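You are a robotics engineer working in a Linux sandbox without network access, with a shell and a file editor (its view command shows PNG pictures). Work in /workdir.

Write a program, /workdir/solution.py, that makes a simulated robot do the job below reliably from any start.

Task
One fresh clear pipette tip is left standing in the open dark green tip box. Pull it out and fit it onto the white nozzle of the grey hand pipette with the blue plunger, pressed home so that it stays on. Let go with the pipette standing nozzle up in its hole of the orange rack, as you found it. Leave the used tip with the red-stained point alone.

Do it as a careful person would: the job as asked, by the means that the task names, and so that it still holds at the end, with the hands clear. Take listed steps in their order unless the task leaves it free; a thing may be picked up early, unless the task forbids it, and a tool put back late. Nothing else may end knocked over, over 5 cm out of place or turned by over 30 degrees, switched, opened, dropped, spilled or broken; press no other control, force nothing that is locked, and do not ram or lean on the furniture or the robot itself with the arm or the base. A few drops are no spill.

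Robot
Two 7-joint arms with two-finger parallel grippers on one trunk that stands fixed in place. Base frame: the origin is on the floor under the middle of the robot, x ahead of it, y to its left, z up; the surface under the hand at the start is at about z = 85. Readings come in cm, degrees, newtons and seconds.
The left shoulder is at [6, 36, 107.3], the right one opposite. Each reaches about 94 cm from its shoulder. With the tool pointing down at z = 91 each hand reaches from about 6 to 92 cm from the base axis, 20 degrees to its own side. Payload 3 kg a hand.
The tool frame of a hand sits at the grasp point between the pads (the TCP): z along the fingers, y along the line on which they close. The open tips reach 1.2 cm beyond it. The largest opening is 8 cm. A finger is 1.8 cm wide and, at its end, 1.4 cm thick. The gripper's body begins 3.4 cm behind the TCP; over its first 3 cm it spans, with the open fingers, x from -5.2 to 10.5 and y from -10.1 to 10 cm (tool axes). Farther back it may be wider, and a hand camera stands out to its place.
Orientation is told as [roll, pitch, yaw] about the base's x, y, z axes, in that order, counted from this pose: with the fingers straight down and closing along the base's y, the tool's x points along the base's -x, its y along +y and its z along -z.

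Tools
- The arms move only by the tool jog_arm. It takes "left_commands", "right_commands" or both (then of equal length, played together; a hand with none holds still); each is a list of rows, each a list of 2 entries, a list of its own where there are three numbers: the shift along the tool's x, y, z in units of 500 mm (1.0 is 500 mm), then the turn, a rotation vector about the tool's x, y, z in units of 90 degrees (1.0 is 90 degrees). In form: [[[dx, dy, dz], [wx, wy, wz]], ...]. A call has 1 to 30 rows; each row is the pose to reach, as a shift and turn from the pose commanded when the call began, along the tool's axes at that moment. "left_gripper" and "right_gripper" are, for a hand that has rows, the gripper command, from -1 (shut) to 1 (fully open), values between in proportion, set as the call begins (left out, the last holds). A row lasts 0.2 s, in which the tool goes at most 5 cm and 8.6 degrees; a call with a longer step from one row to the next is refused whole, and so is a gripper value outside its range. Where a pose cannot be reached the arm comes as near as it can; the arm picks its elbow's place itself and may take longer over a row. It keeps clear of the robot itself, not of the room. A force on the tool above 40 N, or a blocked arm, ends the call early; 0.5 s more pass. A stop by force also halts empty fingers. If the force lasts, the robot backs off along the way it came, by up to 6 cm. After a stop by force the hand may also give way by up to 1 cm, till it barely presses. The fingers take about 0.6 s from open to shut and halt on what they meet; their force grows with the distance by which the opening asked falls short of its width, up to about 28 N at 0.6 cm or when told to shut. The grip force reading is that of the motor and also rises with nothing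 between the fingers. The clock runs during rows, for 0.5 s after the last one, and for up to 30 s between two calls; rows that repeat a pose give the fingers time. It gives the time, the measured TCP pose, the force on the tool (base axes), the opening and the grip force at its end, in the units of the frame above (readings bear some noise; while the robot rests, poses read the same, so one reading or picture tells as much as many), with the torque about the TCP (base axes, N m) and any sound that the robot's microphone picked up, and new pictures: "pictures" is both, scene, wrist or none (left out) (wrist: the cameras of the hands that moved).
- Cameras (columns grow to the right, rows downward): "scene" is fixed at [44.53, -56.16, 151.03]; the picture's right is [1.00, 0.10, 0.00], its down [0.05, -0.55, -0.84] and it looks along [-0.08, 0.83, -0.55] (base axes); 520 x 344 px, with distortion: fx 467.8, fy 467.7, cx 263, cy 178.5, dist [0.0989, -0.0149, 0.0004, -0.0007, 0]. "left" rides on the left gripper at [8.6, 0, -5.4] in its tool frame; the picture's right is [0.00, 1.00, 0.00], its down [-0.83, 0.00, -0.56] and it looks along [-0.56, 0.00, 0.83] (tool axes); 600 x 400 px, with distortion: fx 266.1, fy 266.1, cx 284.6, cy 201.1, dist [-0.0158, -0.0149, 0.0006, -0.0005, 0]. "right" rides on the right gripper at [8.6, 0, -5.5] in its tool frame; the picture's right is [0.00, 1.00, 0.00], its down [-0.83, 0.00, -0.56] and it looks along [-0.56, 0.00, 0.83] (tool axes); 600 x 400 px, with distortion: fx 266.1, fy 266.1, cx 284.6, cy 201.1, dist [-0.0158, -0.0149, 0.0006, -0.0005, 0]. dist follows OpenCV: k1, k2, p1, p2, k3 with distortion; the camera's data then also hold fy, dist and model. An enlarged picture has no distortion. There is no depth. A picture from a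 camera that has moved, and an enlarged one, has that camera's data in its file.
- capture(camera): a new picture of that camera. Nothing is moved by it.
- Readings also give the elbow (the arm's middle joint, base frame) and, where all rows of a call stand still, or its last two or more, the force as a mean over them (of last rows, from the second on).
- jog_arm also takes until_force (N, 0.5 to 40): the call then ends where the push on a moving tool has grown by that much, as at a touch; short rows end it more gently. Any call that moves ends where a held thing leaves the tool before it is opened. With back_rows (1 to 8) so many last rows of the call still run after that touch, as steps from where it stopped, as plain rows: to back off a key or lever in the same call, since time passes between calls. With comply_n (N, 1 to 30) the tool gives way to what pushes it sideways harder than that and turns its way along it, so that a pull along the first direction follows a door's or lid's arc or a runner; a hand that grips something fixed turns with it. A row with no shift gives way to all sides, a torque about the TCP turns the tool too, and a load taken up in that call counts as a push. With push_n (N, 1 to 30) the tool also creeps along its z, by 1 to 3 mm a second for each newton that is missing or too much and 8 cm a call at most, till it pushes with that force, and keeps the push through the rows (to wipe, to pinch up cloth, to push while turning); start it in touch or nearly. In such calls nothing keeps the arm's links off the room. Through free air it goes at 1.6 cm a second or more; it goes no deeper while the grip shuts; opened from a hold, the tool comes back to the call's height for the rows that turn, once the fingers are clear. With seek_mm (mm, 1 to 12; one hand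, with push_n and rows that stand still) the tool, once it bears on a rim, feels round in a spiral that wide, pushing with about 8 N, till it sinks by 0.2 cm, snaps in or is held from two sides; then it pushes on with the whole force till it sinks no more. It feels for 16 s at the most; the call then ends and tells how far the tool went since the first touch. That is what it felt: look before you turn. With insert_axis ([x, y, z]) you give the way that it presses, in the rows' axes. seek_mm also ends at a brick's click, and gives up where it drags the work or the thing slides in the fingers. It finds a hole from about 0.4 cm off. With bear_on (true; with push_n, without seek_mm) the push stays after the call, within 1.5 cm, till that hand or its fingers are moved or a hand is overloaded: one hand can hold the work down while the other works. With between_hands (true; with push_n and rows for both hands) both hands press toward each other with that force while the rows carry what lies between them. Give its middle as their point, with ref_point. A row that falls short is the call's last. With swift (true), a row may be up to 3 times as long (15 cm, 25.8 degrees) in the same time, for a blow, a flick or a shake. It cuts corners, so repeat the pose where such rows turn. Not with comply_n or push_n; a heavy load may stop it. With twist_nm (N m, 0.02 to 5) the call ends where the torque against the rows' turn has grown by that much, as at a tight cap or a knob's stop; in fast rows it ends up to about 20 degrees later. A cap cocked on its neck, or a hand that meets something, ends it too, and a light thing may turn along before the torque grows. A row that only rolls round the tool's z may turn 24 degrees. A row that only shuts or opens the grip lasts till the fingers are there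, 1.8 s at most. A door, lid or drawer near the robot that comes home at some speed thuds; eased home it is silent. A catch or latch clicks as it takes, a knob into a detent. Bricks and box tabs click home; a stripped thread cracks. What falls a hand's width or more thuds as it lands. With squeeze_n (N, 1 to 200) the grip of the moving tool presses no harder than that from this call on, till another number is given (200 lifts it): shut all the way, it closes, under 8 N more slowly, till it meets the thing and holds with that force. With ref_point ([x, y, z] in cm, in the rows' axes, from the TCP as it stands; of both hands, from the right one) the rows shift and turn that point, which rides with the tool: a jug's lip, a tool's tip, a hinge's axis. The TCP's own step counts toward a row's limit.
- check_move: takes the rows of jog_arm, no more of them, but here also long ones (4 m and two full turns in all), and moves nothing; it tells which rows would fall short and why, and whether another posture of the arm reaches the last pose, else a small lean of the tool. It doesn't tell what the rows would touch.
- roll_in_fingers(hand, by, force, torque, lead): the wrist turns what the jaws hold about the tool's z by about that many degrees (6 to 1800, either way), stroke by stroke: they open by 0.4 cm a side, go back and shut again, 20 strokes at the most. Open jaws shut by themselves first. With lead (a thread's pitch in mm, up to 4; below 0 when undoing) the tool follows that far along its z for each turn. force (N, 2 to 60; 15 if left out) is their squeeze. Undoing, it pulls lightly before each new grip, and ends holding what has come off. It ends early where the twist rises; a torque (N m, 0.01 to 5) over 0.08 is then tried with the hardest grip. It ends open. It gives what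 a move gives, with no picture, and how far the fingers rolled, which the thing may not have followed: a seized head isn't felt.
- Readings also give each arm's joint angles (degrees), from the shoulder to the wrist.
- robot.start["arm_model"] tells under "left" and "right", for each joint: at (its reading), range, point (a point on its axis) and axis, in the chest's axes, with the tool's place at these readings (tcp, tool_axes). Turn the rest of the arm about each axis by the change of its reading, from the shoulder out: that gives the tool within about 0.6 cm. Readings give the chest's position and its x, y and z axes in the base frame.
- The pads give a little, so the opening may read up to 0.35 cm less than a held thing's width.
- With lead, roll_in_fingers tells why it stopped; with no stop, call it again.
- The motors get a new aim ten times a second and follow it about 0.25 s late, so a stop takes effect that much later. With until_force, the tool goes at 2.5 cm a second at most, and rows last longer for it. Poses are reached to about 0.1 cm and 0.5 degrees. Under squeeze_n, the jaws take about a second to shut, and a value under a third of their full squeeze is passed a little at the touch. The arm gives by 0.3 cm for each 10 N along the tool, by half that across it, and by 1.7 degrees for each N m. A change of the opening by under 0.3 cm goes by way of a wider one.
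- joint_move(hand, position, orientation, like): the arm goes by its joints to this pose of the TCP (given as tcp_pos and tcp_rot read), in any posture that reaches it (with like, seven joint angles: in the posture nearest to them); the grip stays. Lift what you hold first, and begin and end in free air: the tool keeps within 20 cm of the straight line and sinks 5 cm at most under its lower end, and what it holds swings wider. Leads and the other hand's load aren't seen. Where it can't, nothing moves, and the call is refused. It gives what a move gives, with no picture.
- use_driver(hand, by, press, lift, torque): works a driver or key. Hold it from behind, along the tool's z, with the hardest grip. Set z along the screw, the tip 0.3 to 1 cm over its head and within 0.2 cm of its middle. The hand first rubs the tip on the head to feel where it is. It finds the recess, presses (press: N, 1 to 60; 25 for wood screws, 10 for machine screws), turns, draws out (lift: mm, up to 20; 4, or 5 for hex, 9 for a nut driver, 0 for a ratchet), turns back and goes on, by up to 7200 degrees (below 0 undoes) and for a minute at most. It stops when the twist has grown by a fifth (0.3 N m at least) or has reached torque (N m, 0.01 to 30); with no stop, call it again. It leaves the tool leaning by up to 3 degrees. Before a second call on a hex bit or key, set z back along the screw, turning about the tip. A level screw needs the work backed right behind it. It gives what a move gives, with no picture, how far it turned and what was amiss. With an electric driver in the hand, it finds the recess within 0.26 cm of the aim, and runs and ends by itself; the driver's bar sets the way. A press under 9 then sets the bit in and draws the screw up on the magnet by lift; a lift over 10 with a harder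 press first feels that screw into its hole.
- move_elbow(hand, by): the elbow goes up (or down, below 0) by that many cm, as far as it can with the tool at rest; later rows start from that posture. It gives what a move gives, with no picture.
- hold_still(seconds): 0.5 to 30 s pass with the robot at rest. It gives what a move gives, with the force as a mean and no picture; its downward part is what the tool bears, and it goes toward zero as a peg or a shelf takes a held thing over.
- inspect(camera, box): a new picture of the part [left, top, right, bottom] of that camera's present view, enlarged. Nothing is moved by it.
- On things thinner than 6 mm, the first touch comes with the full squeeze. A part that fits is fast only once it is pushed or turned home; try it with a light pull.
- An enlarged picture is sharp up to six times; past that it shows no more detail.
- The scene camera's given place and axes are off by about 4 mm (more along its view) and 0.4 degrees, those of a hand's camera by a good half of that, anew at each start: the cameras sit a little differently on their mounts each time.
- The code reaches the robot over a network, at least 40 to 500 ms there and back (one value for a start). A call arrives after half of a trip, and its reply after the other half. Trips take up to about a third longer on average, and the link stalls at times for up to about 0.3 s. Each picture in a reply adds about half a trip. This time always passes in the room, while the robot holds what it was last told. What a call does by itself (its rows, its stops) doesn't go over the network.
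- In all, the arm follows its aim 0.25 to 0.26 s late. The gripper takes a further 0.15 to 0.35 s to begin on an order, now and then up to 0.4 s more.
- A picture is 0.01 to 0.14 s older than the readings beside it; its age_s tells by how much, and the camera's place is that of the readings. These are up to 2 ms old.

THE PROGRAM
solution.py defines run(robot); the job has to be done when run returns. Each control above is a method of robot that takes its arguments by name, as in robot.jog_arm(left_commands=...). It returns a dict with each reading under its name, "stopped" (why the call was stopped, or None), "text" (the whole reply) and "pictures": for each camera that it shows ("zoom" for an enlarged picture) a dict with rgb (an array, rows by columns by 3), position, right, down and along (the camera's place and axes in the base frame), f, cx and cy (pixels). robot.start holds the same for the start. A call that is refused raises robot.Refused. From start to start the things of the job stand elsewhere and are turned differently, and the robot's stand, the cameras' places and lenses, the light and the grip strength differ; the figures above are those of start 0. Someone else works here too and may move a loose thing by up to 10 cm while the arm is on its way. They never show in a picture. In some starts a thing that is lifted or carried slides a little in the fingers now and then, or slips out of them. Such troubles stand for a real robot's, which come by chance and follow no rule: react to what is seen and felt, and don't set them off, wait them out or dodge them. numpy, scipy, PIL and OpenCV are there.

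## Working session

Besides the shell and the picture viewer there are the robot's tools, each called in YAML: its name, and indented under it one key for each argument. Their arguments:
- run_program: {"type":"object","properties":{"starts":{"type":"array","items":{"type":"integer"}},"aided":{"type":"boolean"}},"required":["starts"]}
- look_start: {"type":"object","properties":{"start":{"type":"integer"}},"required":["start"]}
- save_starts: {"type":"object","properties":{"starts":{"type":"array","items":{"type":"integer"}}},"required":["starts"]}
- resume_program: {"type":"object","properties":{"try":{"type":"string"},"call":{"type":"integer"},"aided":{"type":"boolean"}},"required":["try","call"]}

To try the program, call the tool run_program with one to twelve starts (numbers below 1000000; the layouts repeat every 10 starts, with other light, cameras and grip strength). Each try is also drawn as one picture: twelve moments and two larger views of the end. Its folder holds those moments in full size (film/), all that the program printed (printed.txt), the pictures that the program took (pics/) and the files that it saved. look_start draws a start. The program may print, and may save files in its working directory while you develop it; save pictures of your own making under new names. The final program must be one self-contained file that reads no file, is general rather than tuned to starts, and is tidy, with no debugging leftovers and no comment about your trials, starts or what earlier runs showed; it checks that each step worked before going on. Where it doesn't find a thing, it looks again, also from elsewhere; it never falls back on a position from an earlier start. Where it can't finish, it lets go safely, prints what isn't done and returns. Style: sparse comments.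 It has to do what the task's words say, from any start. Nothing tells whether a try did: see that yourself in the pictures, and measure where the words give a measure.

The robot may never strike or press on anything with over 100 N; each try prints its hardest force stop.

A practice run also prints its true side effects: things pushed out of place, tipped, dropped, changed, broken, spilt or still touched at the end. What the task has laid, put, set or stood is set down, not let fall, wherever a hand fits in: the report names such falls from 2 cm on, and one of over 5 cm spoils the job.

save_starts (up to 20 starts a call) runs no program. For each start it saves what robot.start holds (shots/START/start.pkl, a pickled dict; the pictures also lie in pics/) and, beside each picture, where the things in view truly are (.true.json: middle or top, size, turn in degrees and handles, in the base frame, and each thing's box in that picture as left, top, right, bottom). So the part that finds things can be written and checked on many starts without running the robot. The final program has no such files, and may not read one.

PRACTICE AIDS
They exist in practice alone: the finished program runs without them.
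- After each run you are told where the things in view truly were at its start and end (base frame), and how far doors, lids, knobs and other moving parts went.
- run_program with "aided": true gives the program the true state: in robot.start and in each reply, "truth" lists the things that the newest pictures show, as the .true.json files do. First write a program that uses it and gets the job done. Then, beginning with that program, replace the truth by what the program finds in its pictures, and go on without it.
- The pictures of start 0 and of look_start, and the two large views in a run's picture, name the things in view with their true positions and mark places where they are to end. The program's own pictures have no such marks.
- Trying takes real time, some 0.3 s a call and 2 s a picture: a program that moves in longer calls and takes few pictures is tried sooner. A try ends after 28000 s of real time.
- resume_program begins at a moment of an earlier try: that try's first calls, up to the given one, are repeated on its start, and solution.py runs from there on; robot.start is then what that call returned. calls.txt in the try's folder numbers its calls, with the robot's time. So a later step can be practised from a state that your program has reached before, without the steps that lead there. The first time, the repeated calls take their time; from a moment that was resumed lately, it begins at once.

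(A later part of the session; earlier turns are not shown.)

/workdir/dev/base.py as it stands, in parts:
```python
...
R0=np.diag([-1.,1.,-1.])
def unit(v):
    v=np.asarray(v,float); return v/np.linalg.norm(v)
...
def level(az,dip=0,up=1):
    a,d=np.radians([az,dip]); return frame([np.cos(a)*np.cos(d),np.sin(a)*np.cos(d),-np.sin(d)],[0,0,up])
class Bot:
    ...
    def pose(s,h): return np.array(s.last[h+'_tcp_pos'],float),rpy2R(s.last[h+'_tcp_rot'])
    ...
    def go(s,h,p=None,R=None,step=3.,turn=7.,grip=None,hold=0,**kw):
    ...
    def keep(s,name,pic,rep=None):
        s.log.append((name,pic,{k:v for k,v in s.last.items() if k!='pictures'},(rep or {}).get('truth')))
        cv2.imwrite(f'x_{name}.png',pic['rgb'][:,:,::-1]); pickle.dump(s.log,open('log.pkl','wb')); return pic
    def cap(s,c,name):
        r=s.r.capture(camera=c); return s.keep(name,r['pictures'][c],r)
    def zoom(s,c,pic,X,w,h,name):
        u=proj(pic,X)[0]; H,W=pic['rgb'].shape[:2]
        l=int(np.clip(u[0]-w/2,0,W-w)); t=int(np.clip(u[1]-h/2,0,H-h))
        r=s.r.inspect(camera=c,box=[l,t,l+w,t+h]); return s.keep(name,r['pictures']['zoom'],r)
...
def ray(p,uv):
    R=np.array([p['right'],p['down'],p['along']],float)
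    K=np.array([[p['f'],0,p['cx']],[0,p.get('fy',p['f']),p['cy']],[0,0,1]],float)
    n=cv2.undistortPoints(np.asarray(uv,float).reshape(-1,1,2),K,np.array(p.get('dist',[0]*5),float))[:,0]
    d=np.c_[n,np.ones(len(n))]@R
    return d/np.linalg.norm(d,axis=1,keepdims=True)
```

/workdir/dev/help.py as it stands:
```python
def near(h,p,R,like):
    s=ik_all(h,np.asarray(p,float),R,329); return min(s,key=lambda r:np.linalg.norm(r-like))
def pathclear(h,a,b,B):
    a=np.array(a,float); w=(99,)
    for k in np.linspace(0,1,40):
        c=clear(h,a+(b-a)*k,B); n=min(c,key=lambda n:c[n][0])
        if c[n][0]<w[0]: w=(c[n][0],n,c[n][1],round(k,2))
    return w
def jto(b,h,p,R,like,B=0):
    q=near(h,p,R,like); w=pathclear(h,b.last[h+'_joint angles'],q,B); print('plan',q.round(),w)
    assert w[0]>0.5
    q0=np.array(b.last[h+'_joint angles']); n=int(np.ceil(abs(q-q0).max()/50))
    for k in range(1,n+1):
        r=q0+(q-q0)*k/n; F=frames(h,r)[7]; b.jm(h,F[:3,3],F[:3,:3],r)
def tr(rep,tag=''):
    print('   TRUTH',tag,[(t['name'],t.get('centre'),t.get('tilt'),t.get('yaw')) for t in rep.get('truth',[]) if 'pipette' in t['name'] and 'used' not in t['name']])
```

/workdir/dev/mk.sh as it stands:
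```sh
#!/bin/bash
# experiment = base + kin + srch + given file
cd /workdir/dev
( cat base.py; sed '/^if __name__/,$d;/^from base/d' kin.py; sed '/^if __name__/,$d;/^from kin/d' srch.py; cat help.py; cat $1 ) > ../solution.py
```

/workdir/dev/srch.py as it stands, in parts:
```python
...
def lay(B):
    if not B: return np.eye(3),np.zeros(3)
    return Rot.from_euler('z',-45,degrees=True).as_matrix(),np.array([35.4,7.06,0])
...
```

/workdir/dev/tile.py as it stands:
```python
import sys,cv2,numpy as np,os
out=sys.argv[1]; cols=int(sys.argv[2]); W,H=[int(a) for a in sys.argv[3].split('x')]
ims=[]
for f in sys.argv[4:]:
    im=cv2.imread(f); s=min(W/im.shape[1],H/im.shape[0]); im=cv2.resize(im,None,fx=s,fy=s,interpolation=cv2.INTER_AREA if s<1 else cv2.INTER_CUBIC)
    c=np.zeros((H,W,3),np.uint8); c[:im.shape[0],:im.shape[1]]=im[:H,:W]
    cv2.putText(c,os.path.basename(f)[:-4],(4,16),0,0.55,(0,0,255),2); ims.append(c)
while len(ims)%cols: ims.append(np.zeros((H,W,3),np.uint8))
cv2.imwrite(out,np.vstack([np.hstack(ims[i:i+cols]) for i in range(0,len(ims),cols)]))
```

```bash
cd /workdir; d=$(ls -d runs/*|tail -1); sed 's/ q \[[^]]*\]//' $d/printed.txt; python3 dev/tile.py dev/t.png 3 480x320 $d/x_*z.png
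```

```text
go right t 52.9 [46.03, -1.59, 106.53] [-179.4, 65.3, 115.3] F [-0.7, 0.5, -0.3] [0.01, 0.0, -0.03] w 0.82 27.9 None
    L [45.95, -1.59, 96.18] [1.2, 1.0, -0.2] []
go right t 54.7 [46.04, -1.56, 106.29] [-179.5, 65.2, 115.2] F [-0.1, -0.4, 2.4] [0.03, 0.01, -0.01] w 0.82 27.9 None
    L [45.95, -1.6, 96.12] [1.3, 1.2, -4.5] []
go right t 56.9 [46.03, -1.57, 106.23] [-179.6, 65.2, 115.1] F [-0.6, -0.7, 4.2] [0.0, 0.01, 0.0] w 0.82 27.9 None
    L [45.95, -1.6, 96.12] [0.7, 0.2, -4.7] []
go right t 58.4 [46.05, -1.53, 106.11] [-179.7, 65.2, 115.0] F [-0.6, -1.3, 5.0] [0.0, 0.04, 0.02] w 0.82 27.8 None
    L [45.96, -1.59, 96.1] [1.0, 1.5, -6.0] []
go right t 60.6 [46.05, -1.57, 106.09] [179.9, 65.1, 114.7] F [-1.2, -0.8, 5.5] [0.01, 0.01, -0.02] w 0.82 28.4 None
    L [45.96, -1.63, 96.1] [0.1, 0.4, -6.8] []
go right t 62.0 [46.05, -1.56, 106.01] [179.8, 65.1, 114.6] F [-0.8, -1.2, 6.4] [0.0, 0.01, 0.02] w 0.82 27.6 None
    L [45.96, -1.62, 96.08] [1.2, 2.1, -7.3] []
go right t 63.5 [46.07, -1.56, 105.91] [179.9, 65.1, 114.6] F [0.0, -1.5, 4.5] [0.0, 0.01, 0.0] w 0.82 27.8 None
    L [45.97, -1.62, 96.12] [0.8, 0.9, -5.7] ['heard: snap']
go right t 65.7 [46.07, -1.56, 105.79] [179.8, 65.1, 114.6] F [-2.4, -1.3, 4.8] [0.01, -0.01, 0.02] w 0.82 28.2 None
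    L [45.97, -1.62, 96.11] [1.9, 0.8, -6.1] []
go right t 67.2 [46.05, -1.61, 105.75] [179.8, 65.1, 114.5] F [-1.0, -0.3, 7.1] [0.0, -0.01, -0.01] w 0.82 27.9 None
    L [45.97, -1.64, 96.09] [0.9, -0.3, -7.6] []
go right t 68.8 [46.06, -1.58, 105.73] [179.7, 65.1, 114.5] F [-1.3, -1.0, 7.5] [0.01, -0.01, -0.02] w 0.82 27.9 None
    L [45.97, -1.62, 96.08] [1.6, 0.6, -8.1] []
go right t 70.3 [46.08, -1.55, 105.67] [179.6, 65.1, 114.4] F [-0.5, -2.3, 9.2] [-0.02, -0.02, 0.0] w 0.82 28.2 None
    L [45.96, -1.6, 96.07] [1.3, 0.7, -9.1] []
go right t 72.2 [46.05, -1.58, 105.71] [179.7, 65.1, 114.5] F [-1.0, 0.1, 7.0] [0.02, 0.0, -0.01] w 0.82 27.4 None
    L [45.96, -1.62, 96.1] [0.8, 0.6, -7.7] []
go right t 73.9 [46.05, -1.56, 105.75] [179.8, 65.1, 114.5] F [-1.1, -1.4, 6.8] [0.0, -0.02, 0.03] w 0.82 28.7 None
    L [45.96, -1.61, 96.12] [1.1, 0.5, -6.6] []
go right t 75.4 [46.04, -1.61, 105.77] [179.9, 65.2, 114.6] F [-1.1, -0.2, 3.5] [0.04, 0.01, 0.02] w 0.82 28.0 None
    L [45.97, -1.64, 96.16] [0.9, 0.7, -4.4] []
go right t 77.0 [46.0, -1.6, 105.8] [180.0, 65.2, 114.7] F [-0.3, 0.6, 3.2] [-0.02, -0.02, 0.04] w 0.82 27.9 None
    L [45.95, -1.63, 96.18] [0.1, -0.2, -3.7] []
go right t 78.5 [46.01, -1.61, 105.79] [-179.8, 65.2, 115.0] F [-0.4, -1.3, 1.1] [-0.01, 0.03, 0.01] w 0.82 28.3 None
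    L [45.95, -1.63, 96.2] [0.9, -0.1, -1.7] []
go right t 80.0 [46.01, -1.6, 105.8] [-179.7, 65.2, 115.0] F [0.1, 0.3, 0.8] [-0.02, 0.0, -0.01] w 0.82 28.2 None
    L [45.95, -1.63, 96.21] [-0.1, 0.3, -0.8] []
go right t 81.7 [46.01, -1.61, 105.85] [-179.7, 65.2, 115.0] F [0.6, -0.6, -2.2] [0.01, 0.01, 0.02] w 0.81 28.3 None
    L [45.95, -1.63, 96.23] [-0.7, 0.5, 0.8] []
```

View /workdir/dev/t.png

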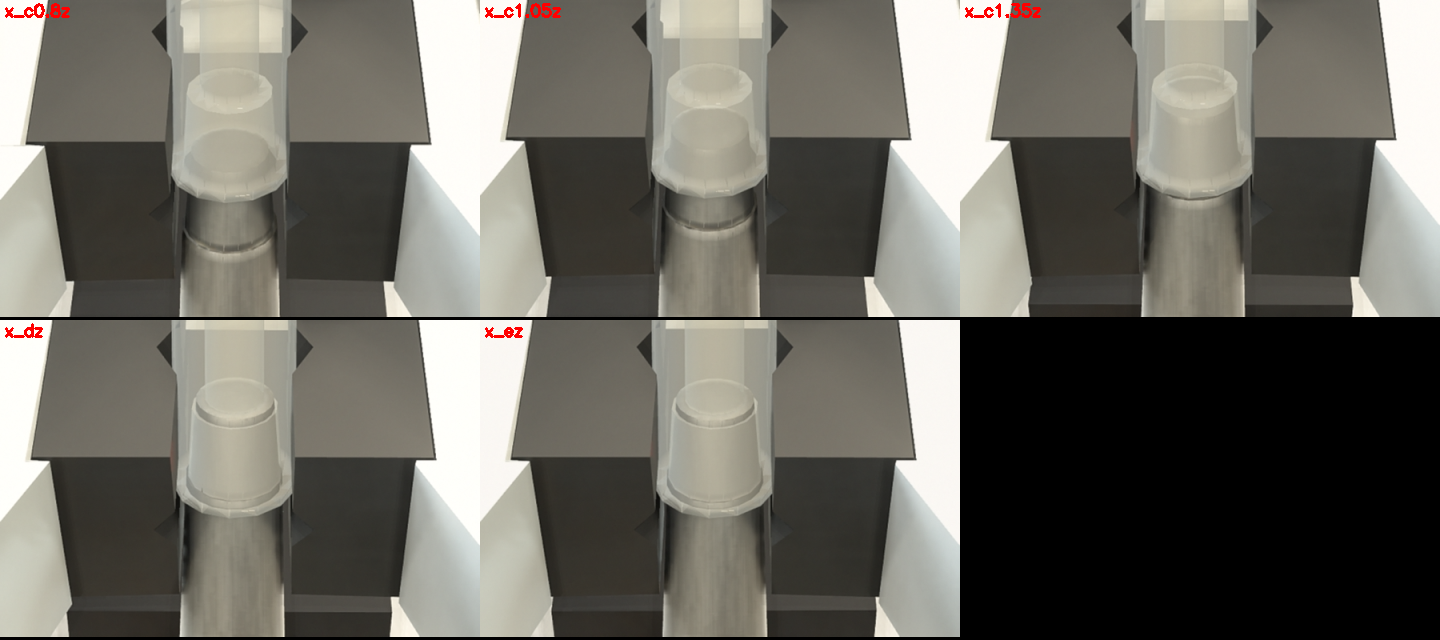

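```bash
cd /workdir/dev; cat > e6.py <<'E'
def run(robot):
    b=Bot(robot); p0,R=b.cmd['right']; p0=p0.copy(); fw=unit(R[:,2]*[1,1,0])
    def ex():
        h=[l for l in b.last['text'].split('\n') if not l.startswith(('left_','right_','chest','t:','right joints','left joints'))]
        print('    L',b.last['left_tcp_pos'],b.last['left_force'],h,b.last.get('heard')); return 'snap' in str(h)
    for o in [.4,.3,.25,.2,.15,.1,0]:
        print('offset',o)
        b.go('right',p0+o*fw,R,step=.3,hold=1)
        b.go('right',p0+o*fw-[0,0,1.7],R,step=.07,hold=3,until_force=9); s=ex()
        p=b.cap('right','c'); b.zoom('right',p,b.pose('right')[0],100,66,f'c{o}z')
        if s: break
        b.go('right',p0+o*fw,R,step=.3,hold=1)
    p1=b.cmd['right'][0].copy()
    for d in np.arange(.2,2,.2):
        b.go('right',p1+[0,0,d],step=.1,hold=3); ex()
E
./mk.sh e6.py
```

```text
(no output)
```

resume_program:
  try: "006_start0"
  call: 40
  aided: true

```text
start 0: the program ran to its end; ended at 132 s after 44 calls; force stops 0; side effects: hand pipette is still touched; tip box tip6 is still touched; picture: runs/008_start0/film.png
truly, at the start (base frame, cm): hand pipette middle [46.0, -1.6, 96.7], turned -90.0 degrees; glass vial middle [67.0, -11.6, 94.3], turned -110.0 degrees; glass vial middle [67.0, -13.2, 94.3], turned -73.0 degrees; glass vial middle [67.0, -16.4, 94.3], turned -99.0 degrees; glass vial middle [69.1, -11.6, 94.3], turned -107.0 degrees; glass vial middle [69.1, -13.2, 94.3], turned -70.0 degrees; fresh pipette tip middle [62.2, 23.0, 91.2], turned -90.0 degrees; glass vial middle [67.0, -21.3, 94.3], turned -88.0 degrees; glass vial middle [71.1, -11.6, 94.3], turned -104.0 degrees; glass vial middle [71.1, -13.2, 94.3],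 turned -67.0 degrees; glass vial middle [69.1, -21.3, 94.3], turned -85.0 degrees; tube rack middle [46.0, -10.0, 87.7], turned -90.0 degrees; glass vial middle [73.2, -13.2, 94.3], turned -64.0 degrees; vial rack middle [70.1, -18.5, 93.0], turned -90.0 degrees; glass vial middle [67.0, -26.1, 94.3], turned -77.0 degrees; carboy cap middle [75.5, 46.7, 103.4], turned -90.0 degrees
truly, at the end (base frame, cm): hand pipette middle [45.9, -1.6, 96.8], turned -90.0 degrees; fresh pipette tip middle [46.1, -1.7, 113.1], turned -83.0 degrees; tube rack middle [46.0, -10.0, 87.7], turned -90.0 degrees; glass vial middle [67.0, -11.6, 94.3], turned -110.0 degrees; glass vial middle [67.0, -13.2, 94.3], turned -73.0 degrees; glass vial middle [67.0, -14.8, 94.3], turned -86.0 degrees; glass vial middle [69.1, -11.6, 94.3], turned -107.0 degrees; glass vial middle [67.0, -16.4, 94.3], turned -99.0 degrees; glass vial middle [69.1, -13.2, 94.3], turned -70.0 degrees; glass vial middle [67.0, -18.0, 94.3], turned -62.0 degrees; glass vial middle [71.1, -11.6, 94.3], turned -104.0 degrees; glass vial middle [71.1, -13.2, 94.3], turned -67.0 degrees; vial rack middle [70.1, -18.5, 93.0], turned -90.0 degrees; glass vial middle [73.2, -13.2, 94.3], turned -64.0 degrees; tip box middle [64.7, 28.2, 89.5], turned -90.0 degrees; glass bottle middle [71.4, -32.7, 92.1], turned -86.0 degrees
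1.61, 107.06] [-179.3, 65.4, 115.4] F [-0.1, -0.4, 0.4] [-0.03, -0.02, -0.02] w 0.82 27.5 q [25.2, 22.1, -10.1, 127.0, 98.3, 118.6, 35.3] None
go right t 113.2 [46.07, -1.58, 105.66] [-179.8, 65.3, 115.0] F [0.3, -0.4, 7.3] [0.01, 0.04, -0.02] w 0.82 27.6 q [26.7, 24.2, -11.7, 126.5, 98.2, 119.7, 33.6] None
    L [45.95, -1.52, 95.77] [0.7, 1.2, -7.4] [] None
go right t 115.9 [46.04, -1.66, 107.05] [-179.3, 65.4, 115.4] F [0.7, 0.0, 0.1] [0.02, -0.02, -0.02] w 0.82 28.2 q [26.5, 22.1, -11.6, 127.2, 98.6, 119.1, 35.3] None
go right t 117.7 [46.05, -1.64, 107.24] [-179.3, 65.4, 115.5] F [-0.3, 0.8, -0.1] [0.0, 0.0, -0.02] w 0.82 28.0 q [26.5, 21.9, -11.6, 127.3, 98.6, 119.0, 35.5] None
    L [45.94, -1.56, 95.86] [-0.5, -0.2, -1.7] [] None
go right t 119.6 [46.11, -1.63, 107.51] [-179.2, 65.4, 115.5] F [-0.2, 0.2, 0.0] [0.02, 0.01, -0.02] w 0.82 28.0 q [26.5, 21.6, -11.5, 127.2, 98.7, 118.9, 35.8] None
    L [45.94, -1.56, 95.86] [0.1, -0.3, -1.0] [] None
go right t 121.3 [46.1, -1.63, 107.65] [-179.3, 65.4, 115.5] F [-0.1, -0.2, -1.3] [0.01, 0.0, 0.02] w 0.82 27.7 q [26.5, 21.4, -11.5, 127.3, 98.8, 118.9, 36.0] None
    L [45.94, -1.56, 95.86] [0.3, 0.6, -1.4] [] None
go right t 123.2 [46.1, -1.64, 107.75] [-179.2, 65.4, 115.5] F [-0.7, 0.4, 0.2] [-0.01, 0.01, 0.01] w 0.82 27.9 q [26.5, 21.2, -11.5, 127.3, 98.8, 118.8, 36.1] None
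    L [45.94, -1.56, 95.86] [0.4, -0.2, -0.8] [] None
go right t 125.0 [46.13, -1.63, 107.98] [-179.3, 65.4, 115.5] F [0.0, 0.0, -0.9] [0.03, 0.01, 0.0] w 0.82 27.9 q [26.5, 20.9, -11.5, 127.4, 98.9, 118.8, 36.3] None
    L [45.94, -1.56, 95.86] [-0.4, 0.3, -0.6] [] None
go right t 126.9 [46.11, -1.65, 108.21] [-179.3, 65.4, 115.4] F [0.1, 0.7, 0.0] [0.01, -0.01, -0.02] w 0.82 28.1 q [26.4, 20.6, -11.5, 127.5, 98.9, 118.7, 36.5] None
    L [45.94, -1.56, 95.86] [-1.0, -1.2, -0.1] [] None
go right t 128.8 [46.12, -1.68, 108.4] [-179.2, 65.4, 115.5] F [0.6, 0.5, -0.1] [0.01, 0.02, -0.05] w 0.82 27.4 q [26.4, 20.3, -11.4, 127.6, 99.0, 118.6, 36.8] None
    L [45.94, -1.56, 95.86] [0.2, -0.1, -0.7] [] None
go right t 130.4 [46.08, -1.56, 108.61] [-179.3, 65.4, 115.4] F [0.2, -0.6, -0.2] [0.01, 0.02, -0.03] w 0.82 28.1 q [26.5, 20.1, -11.4, 127.6, 99.1, 118.5, 37.0] None
    L [45.94, -1.56, 95.86] [0.1, 0.3, -0.6] [] None
go right t 132.3 [46.1, -1.68, 108.8] [-179.2, 65.4, 115.5] F [0.1, 0.1, -0.3] [0.0, 0.01, -0.02] w 0.82 28.4 q [26.4, 19.8, -11.4, 127.7, 99.1, 118.5, 37.2] None
    L [45.94, -1.56, 95.86] [0.1, -0.1, -0.5] [] None
```

```bash
cd /workdir; d=$(ls -d runs/*|tail -1); sed 's/ q \[[^]]*\]//' $d/printed.txt; python3 dev/tile.py dev/t.png 4 420x280 $d/x_*z.png
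```

```text
offset 0.4
go right t 51.9 [45.87, -1.26, 107.09] [-179.4, 65.3, 115.3] F [0.1, 0.5, 0.6] [0.0, 0.02, -0.03] w 0.82 27.9 None
go right t 56.2 [45.87, -1.2, 106.3] [179.6, 65.1, 114.4] F [-0.5, -0.4, 1.9] [0.01, -0.02, 0.0] w 0.82 28.1 stopped in row 18 (right hand): the force on the tool changed by as much as was asked; the commanded pose now lies on the row's line, as far along as the tool got
    L [45.97, -1.59, 96.02] [0.3, 0.3, -2.5] ["stopped in row 18 (right hand): the force on the tool changed by as much as was asked; the commanded pose now lies on the row's line, as far along as the tool got"] None
go right t 58.1 [45.91, -1.22, 107.05] [-178.8, 65.5, 115.9] F [-0.5, 0.1, 0.8] [-0.01, 0.01, 0.03] w 0.82 28.0 None
offset 0.3
go right t 59.2 [45.94, -1.28, 107.01] [-178.8, 65.4, 115.9] F [-0.5, 0.0, 0.3] [0.0, -0.01, -0.02] w 0.82 28.0 None
go right t 63.9 [45.93, -1.34, 106.09] [-179.3, 65.4, 115.4] F [-0.5, 0.1, 1.3] [-0.01, 0.01, 0.0] w 0.82 28.2 stopped in row 20 (right hand): the force on the tool changed by as much as was asked; the commanded pose now lies on the row's line, as far along as the tool got
    L [45.94, -1.56, 95.83] [0.2, 0.3, -2.0] ["stopped in row 20 (right hand): the force on the tool changed by as much as was asked; the commanded pose now lies on the row's line, as far along as the tool got"] None
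go right t 66.1 [45.94, -1.35, 107.01] [-179.3, 65.4, 115.4] F [0.2, 0.7, -0.5] [0.01, 0.0, -0.04] w 0.82 28.0 None
offset 0.25
go right t 67.1 [45.94, -1.35, 107.01] [-179.2, 65.4, 115.5] F [0.2, -0.5, 0.6] [0.01, 0.04, 0.01] w 0.82 28.1 None
go right t 73.4 [45.97, -1.36, 105.71] [-179.7, 65.3, 115.0] F [-1.1, -2.3, 5.9] [-0.01, -0.01, 0.01] w 0.82 27.9 None
    L [45.95, -1.52, 95.76] [0.9, 1.9, -6.6] [] None
go right t 76.0 [45.99, -1.44, 107.04] [-179.3, 65.4, 115.4] F [0.8, -0.4, 0.2] [0.03, -0.01, -0.04] w 0.82 28.2 None
offset 0.2
go right t 77.0 [45.99, -1.48, 107.07] [-179.2, 65.4, 115.5] F [-0.2, 0.6, 0.4] [-0.01, -0.01, -0.01] w 0.82 27.8 None
go right t 83.3 [45.99, -1.35, 105.66] [-179.7, 65.3, 115.0] F [-1.2, -1.1, 6.9] [0.0, -0.03, -0.02] w 0.81 27.9 None
    L [45.94, -1.53, 95.76] [1.5, 1.6, -7.2] [] None
go right t 85.9 [45.96, -1.44, 107.04] [-179.3, 65.4, 115.4] F [1.3, 0.0, 0.2] [0.0, -0.03, 0.03] w 0.82 27.9 None
offset 0.15
go right t 87.0 [45.97, -1.45, 107.16] [-179.2, 65.4, 115.5] F [0.1, -0.1, -0.4] [-0.02, 0.0, 0.01] w 0.81 28.2 None
go right t 93.3 [46.01, -1.44, 105.65] [-179.7, 65.3, 115.0] F [-1.5, -1.3, 7.1] [-0.01, 0.01, -0.01] w 0.82 28.3 None
    L [45.96, -1.53, 95.76] [1.5, 1.5, -6.8] [] None
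go right t 95.9 [45.98, -1.44, 107.03] [-179.3, 65.4, 115.4] F [0.2, -0.6, 0.3] [-0.01, -0.02, -0.01] w 0.82 28.2 None
offset 0.1
go right t 96.9 [45.98, -1.44, 107.02] [-179.2, 65.4, 115.5] F [-0.2, -0.7, 0.6] [0.0, -0.01, 0.05] w 0.82 28.0 None
go right t 103.2 [46.02, -1.56, 105.67] [-179.7, 65.3, 115.1] F [-0.7, -0.3, 5.6] [0.01, -0.03, 0.0] w 0.82 27.7 None
    L [45.93, -1.56, 95.76] [0.2, 0.2, -6.8] [] None
go right t 105.9 [46.04, -1.52, 107.09] [-179.3, 65.4, 115.4] F [-1.0, -0.5, -0.3] [0.0, -0.03, 0.0] w 0.82 28.3 None
offset 0
go right t 107.0 [46.15, -1.61, 107.06] [-179.3, 65.4, 115.4] F [-0.1, -0.4, 0.4] [-0.03, -0.02, -0.02] w 0.82 27.5 None
go right t 113.2 [46.07, -1.58, 105.66] [-179.8, 65.3, 115.0] F [0.3, -0.4, 7.3] [0.01, 0.04, -0.02] w 0.82 27.6 None
    L [45.95, -1.52, 95.77] [0.7, 1.2, -7.4] [] None
go right t 115.9 [46.04, -1.66, 107.05] [-179.3, 65.4, 115.4] F [0.7, 0.0, 0.1] [0.02, -0.02, -0.02] w 0.82 28.2 None
go right t 117.7 [46.05, -1.64, 107.24] [-179.3, 65.4, 115.5] F [-0.3, 0.8, -0.1] [0.0, 0.0, -0.02] w 0.82 28.0 None
    L [45.94, -1.56, 95.86] [-0.5, -0.2, -1.7] [] None
go right t 119.6 [46.11, -1.63, 107.51] [-179.2, 65.4, 115.5] F [-0.2, 0.2, 0.0] [0.02, 0.01, -0.02] w 0.82 28.0 None
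    L [45.94, -1.56, 95.86] [0.1, -0.3, -1.0] [] None
go right t 121.3 [46.1, -1.63, 107.65] [-179.3, 65.4, 115.5] F [-0.1, -0.2, -1.3] [0.01, 0.0, 0.02] w 0.82 27.7 None
    L [45.94, -1.56, 95.86] [0.3, 0.6, -1.4] [] None
go right t 123.2 [46.1, -1.64, 107.75] [-179.2, 65.4, 115.5] F [-0.7, 0.4, 0.2] [-0.01, 0.01, 0.01] w 0.82 27.9 None
    L [45.94, -1.56, 95.86] [0.4, -0.2, -0.8] [] None
go right t 125.0 [46.13, -1.63, 107.98] [-179.3, 65.4, 115.5] F [0.0, 0.0, -0.9] [0.03, 0.01, 0.0] w 0.82 27.9 None
    L [45.94, -1.56, 95.86] [-0.4, 0.3, -0.6] [] None
go right t 126.9 [46.11, -1.65, 108.21] [-179.3, 65.4, 115.4] F [0.1, 0.7, 0.0] [0.01, -0.01, -0.02] w 0.82 28.1 None
    L [45.94, -1.56, 95.86] [-1.0, -1.2, -0.1] [] None
go right t 128.8 [46.12, -1.68, 108.4] [-179.2, 65.4, 115.5] F [0.6, 0.5, -0.1] [0.01, 0.02, -0.05] w 0.82 27.4 None
    L [45.94, -1.56, 95.86] [0.2, -0.1, -0.7] [] None
go right t 130.4 [46.08, -1.56, 108.61] [-179.3, 65.4, 115.4] F [0.2, -0.6, -0.2] [0.01, 0.02, -0.03] w 0.82 28.1 None
    L [45.94, -1.56, 95.86] [0.1, 0.3, -0.6] [] None
go right t 132.3 [46.1, -1.68, 108.8] [-179.2, 65.4, 115.5] F [0.1, 0.1, -0.3] [0.0, 0.01, -0.02] w 0.82 28.4 None
    L [45.94, -1.56, 95.86] [0.1, -0.1, -0.5] [] None
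```

View /workdir/dev/t.png

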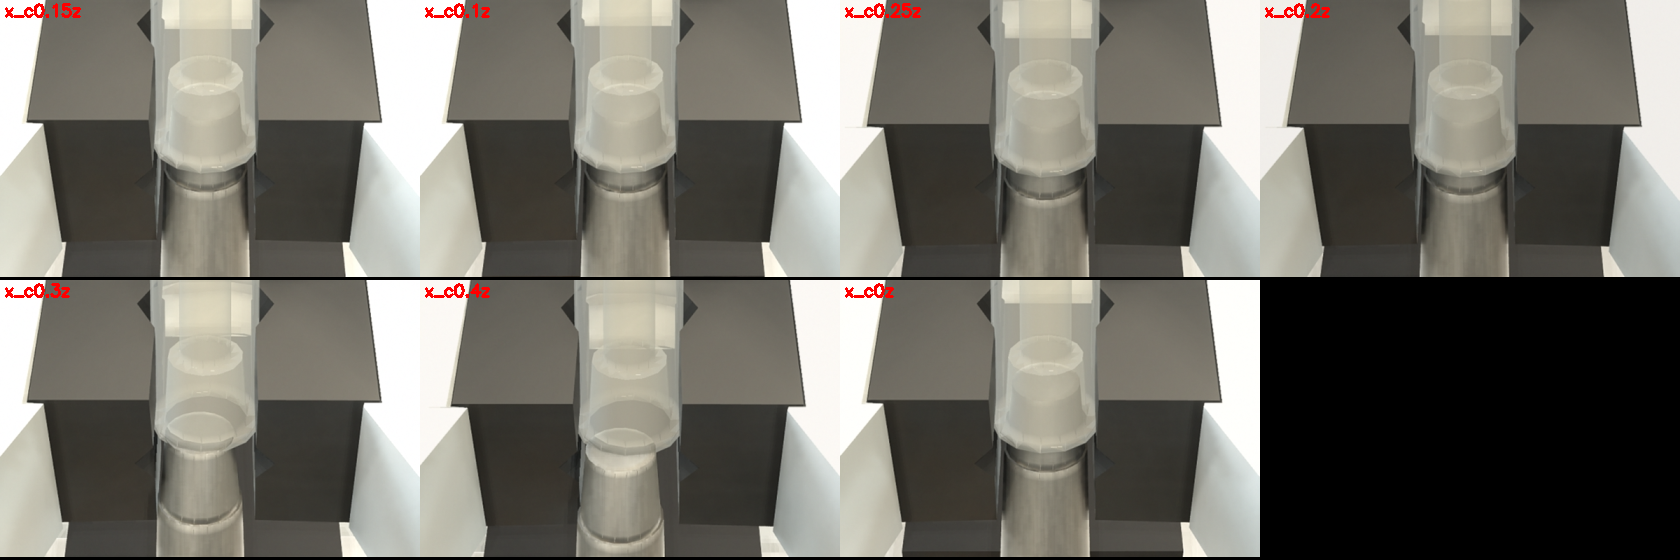

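```bash
cd /workdir/dev; cat > e7.py <<'E'
def run(robot):
    b=Bot(robot); P=robot.start['pictures']
    for h in('right','left'):
        p,R=b.pose(h)
        for s in(-1,1): b.zoom(h,P[h],p+R@[0.3,s*4.9,-0.2],120,80,f'pad_{h}{s}')
    t={x['name']:x for x in robot.start['truth']}
    B=t['hand pipette']['yaw']<-100; M,o=lay(B); rack=M@[46,-10,88]+o; box=M@[64.6,28.2,94]+o; pip=M@[46,-1.6,97]+o
    hd=unit((rack-[6,-36,0])*[1,1,0]); cam=rack-12*hd; cam[2]=133
    az=np.degrees(np.arctan2(*(box-cam)[1::-1]))-10
    R=level(az,82,-1); c=cam-R@[8.6,0,-5.5]
    b.go('right',c,R,step=4,turn=8,grip=0.3,hold=2,pictures='wrist'); p=b.keep('v0',b.last['pictures']['right'],b.last)
    b.zoom('right',p,box,120,80,'box0')
    for k in range(6):
        a=k*np.pi/3; r=7 if k%2==0 else 5
        b.go('right',c+r*(np.cos(a)*p['right']+np.sin(a)*p['down']),R,step=3,hold=2,pictures='wrist'); q=b.keep(f'v{k+1}',b.last['pictures']['right'],b.last)
        if k in(0,3): b.zoom('right',q,pip,180,120,f'pip{k}')
E
./mk.sh e7.py; cat > e8.py <<'E'
from base import *
st=pickle.load(open('../shots/0/start.pkl','rb')); p=st['pictures']['scene']; tp=np.array(st['right_tcp_pos'])
def ony(uv,y):
    d=ray(p,np.array(uv)/1.5)[0]; X=p['position']+d*(tp[1]+y-p['position'][1])/d[1]; return np.round((X-tp)@R0,2)
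print('black box',ony((635,133),-1.5),ony((618,133),-1.5),ony((642,80),1.5),'finger',ony((537,232),-5),ony((562,232),-5),'cam',ony((422,118),-1.3),ony((397,92),-1.3),ony((445,100),-1.3))
E
python3 e8.py
```

```text
black box [-5.37 -1.5  -4.7 ] [-4.29 -1.5  -4.67] [-5.85  1.5  -7.25] finger [ 0.56 -5.    1.17] [-1.09 -5.    1.08] cam [ 8.78 -1.3  -5.22] [10.5  -1.3  -6.97] [ 7.26 -1.3  -6.53]
```

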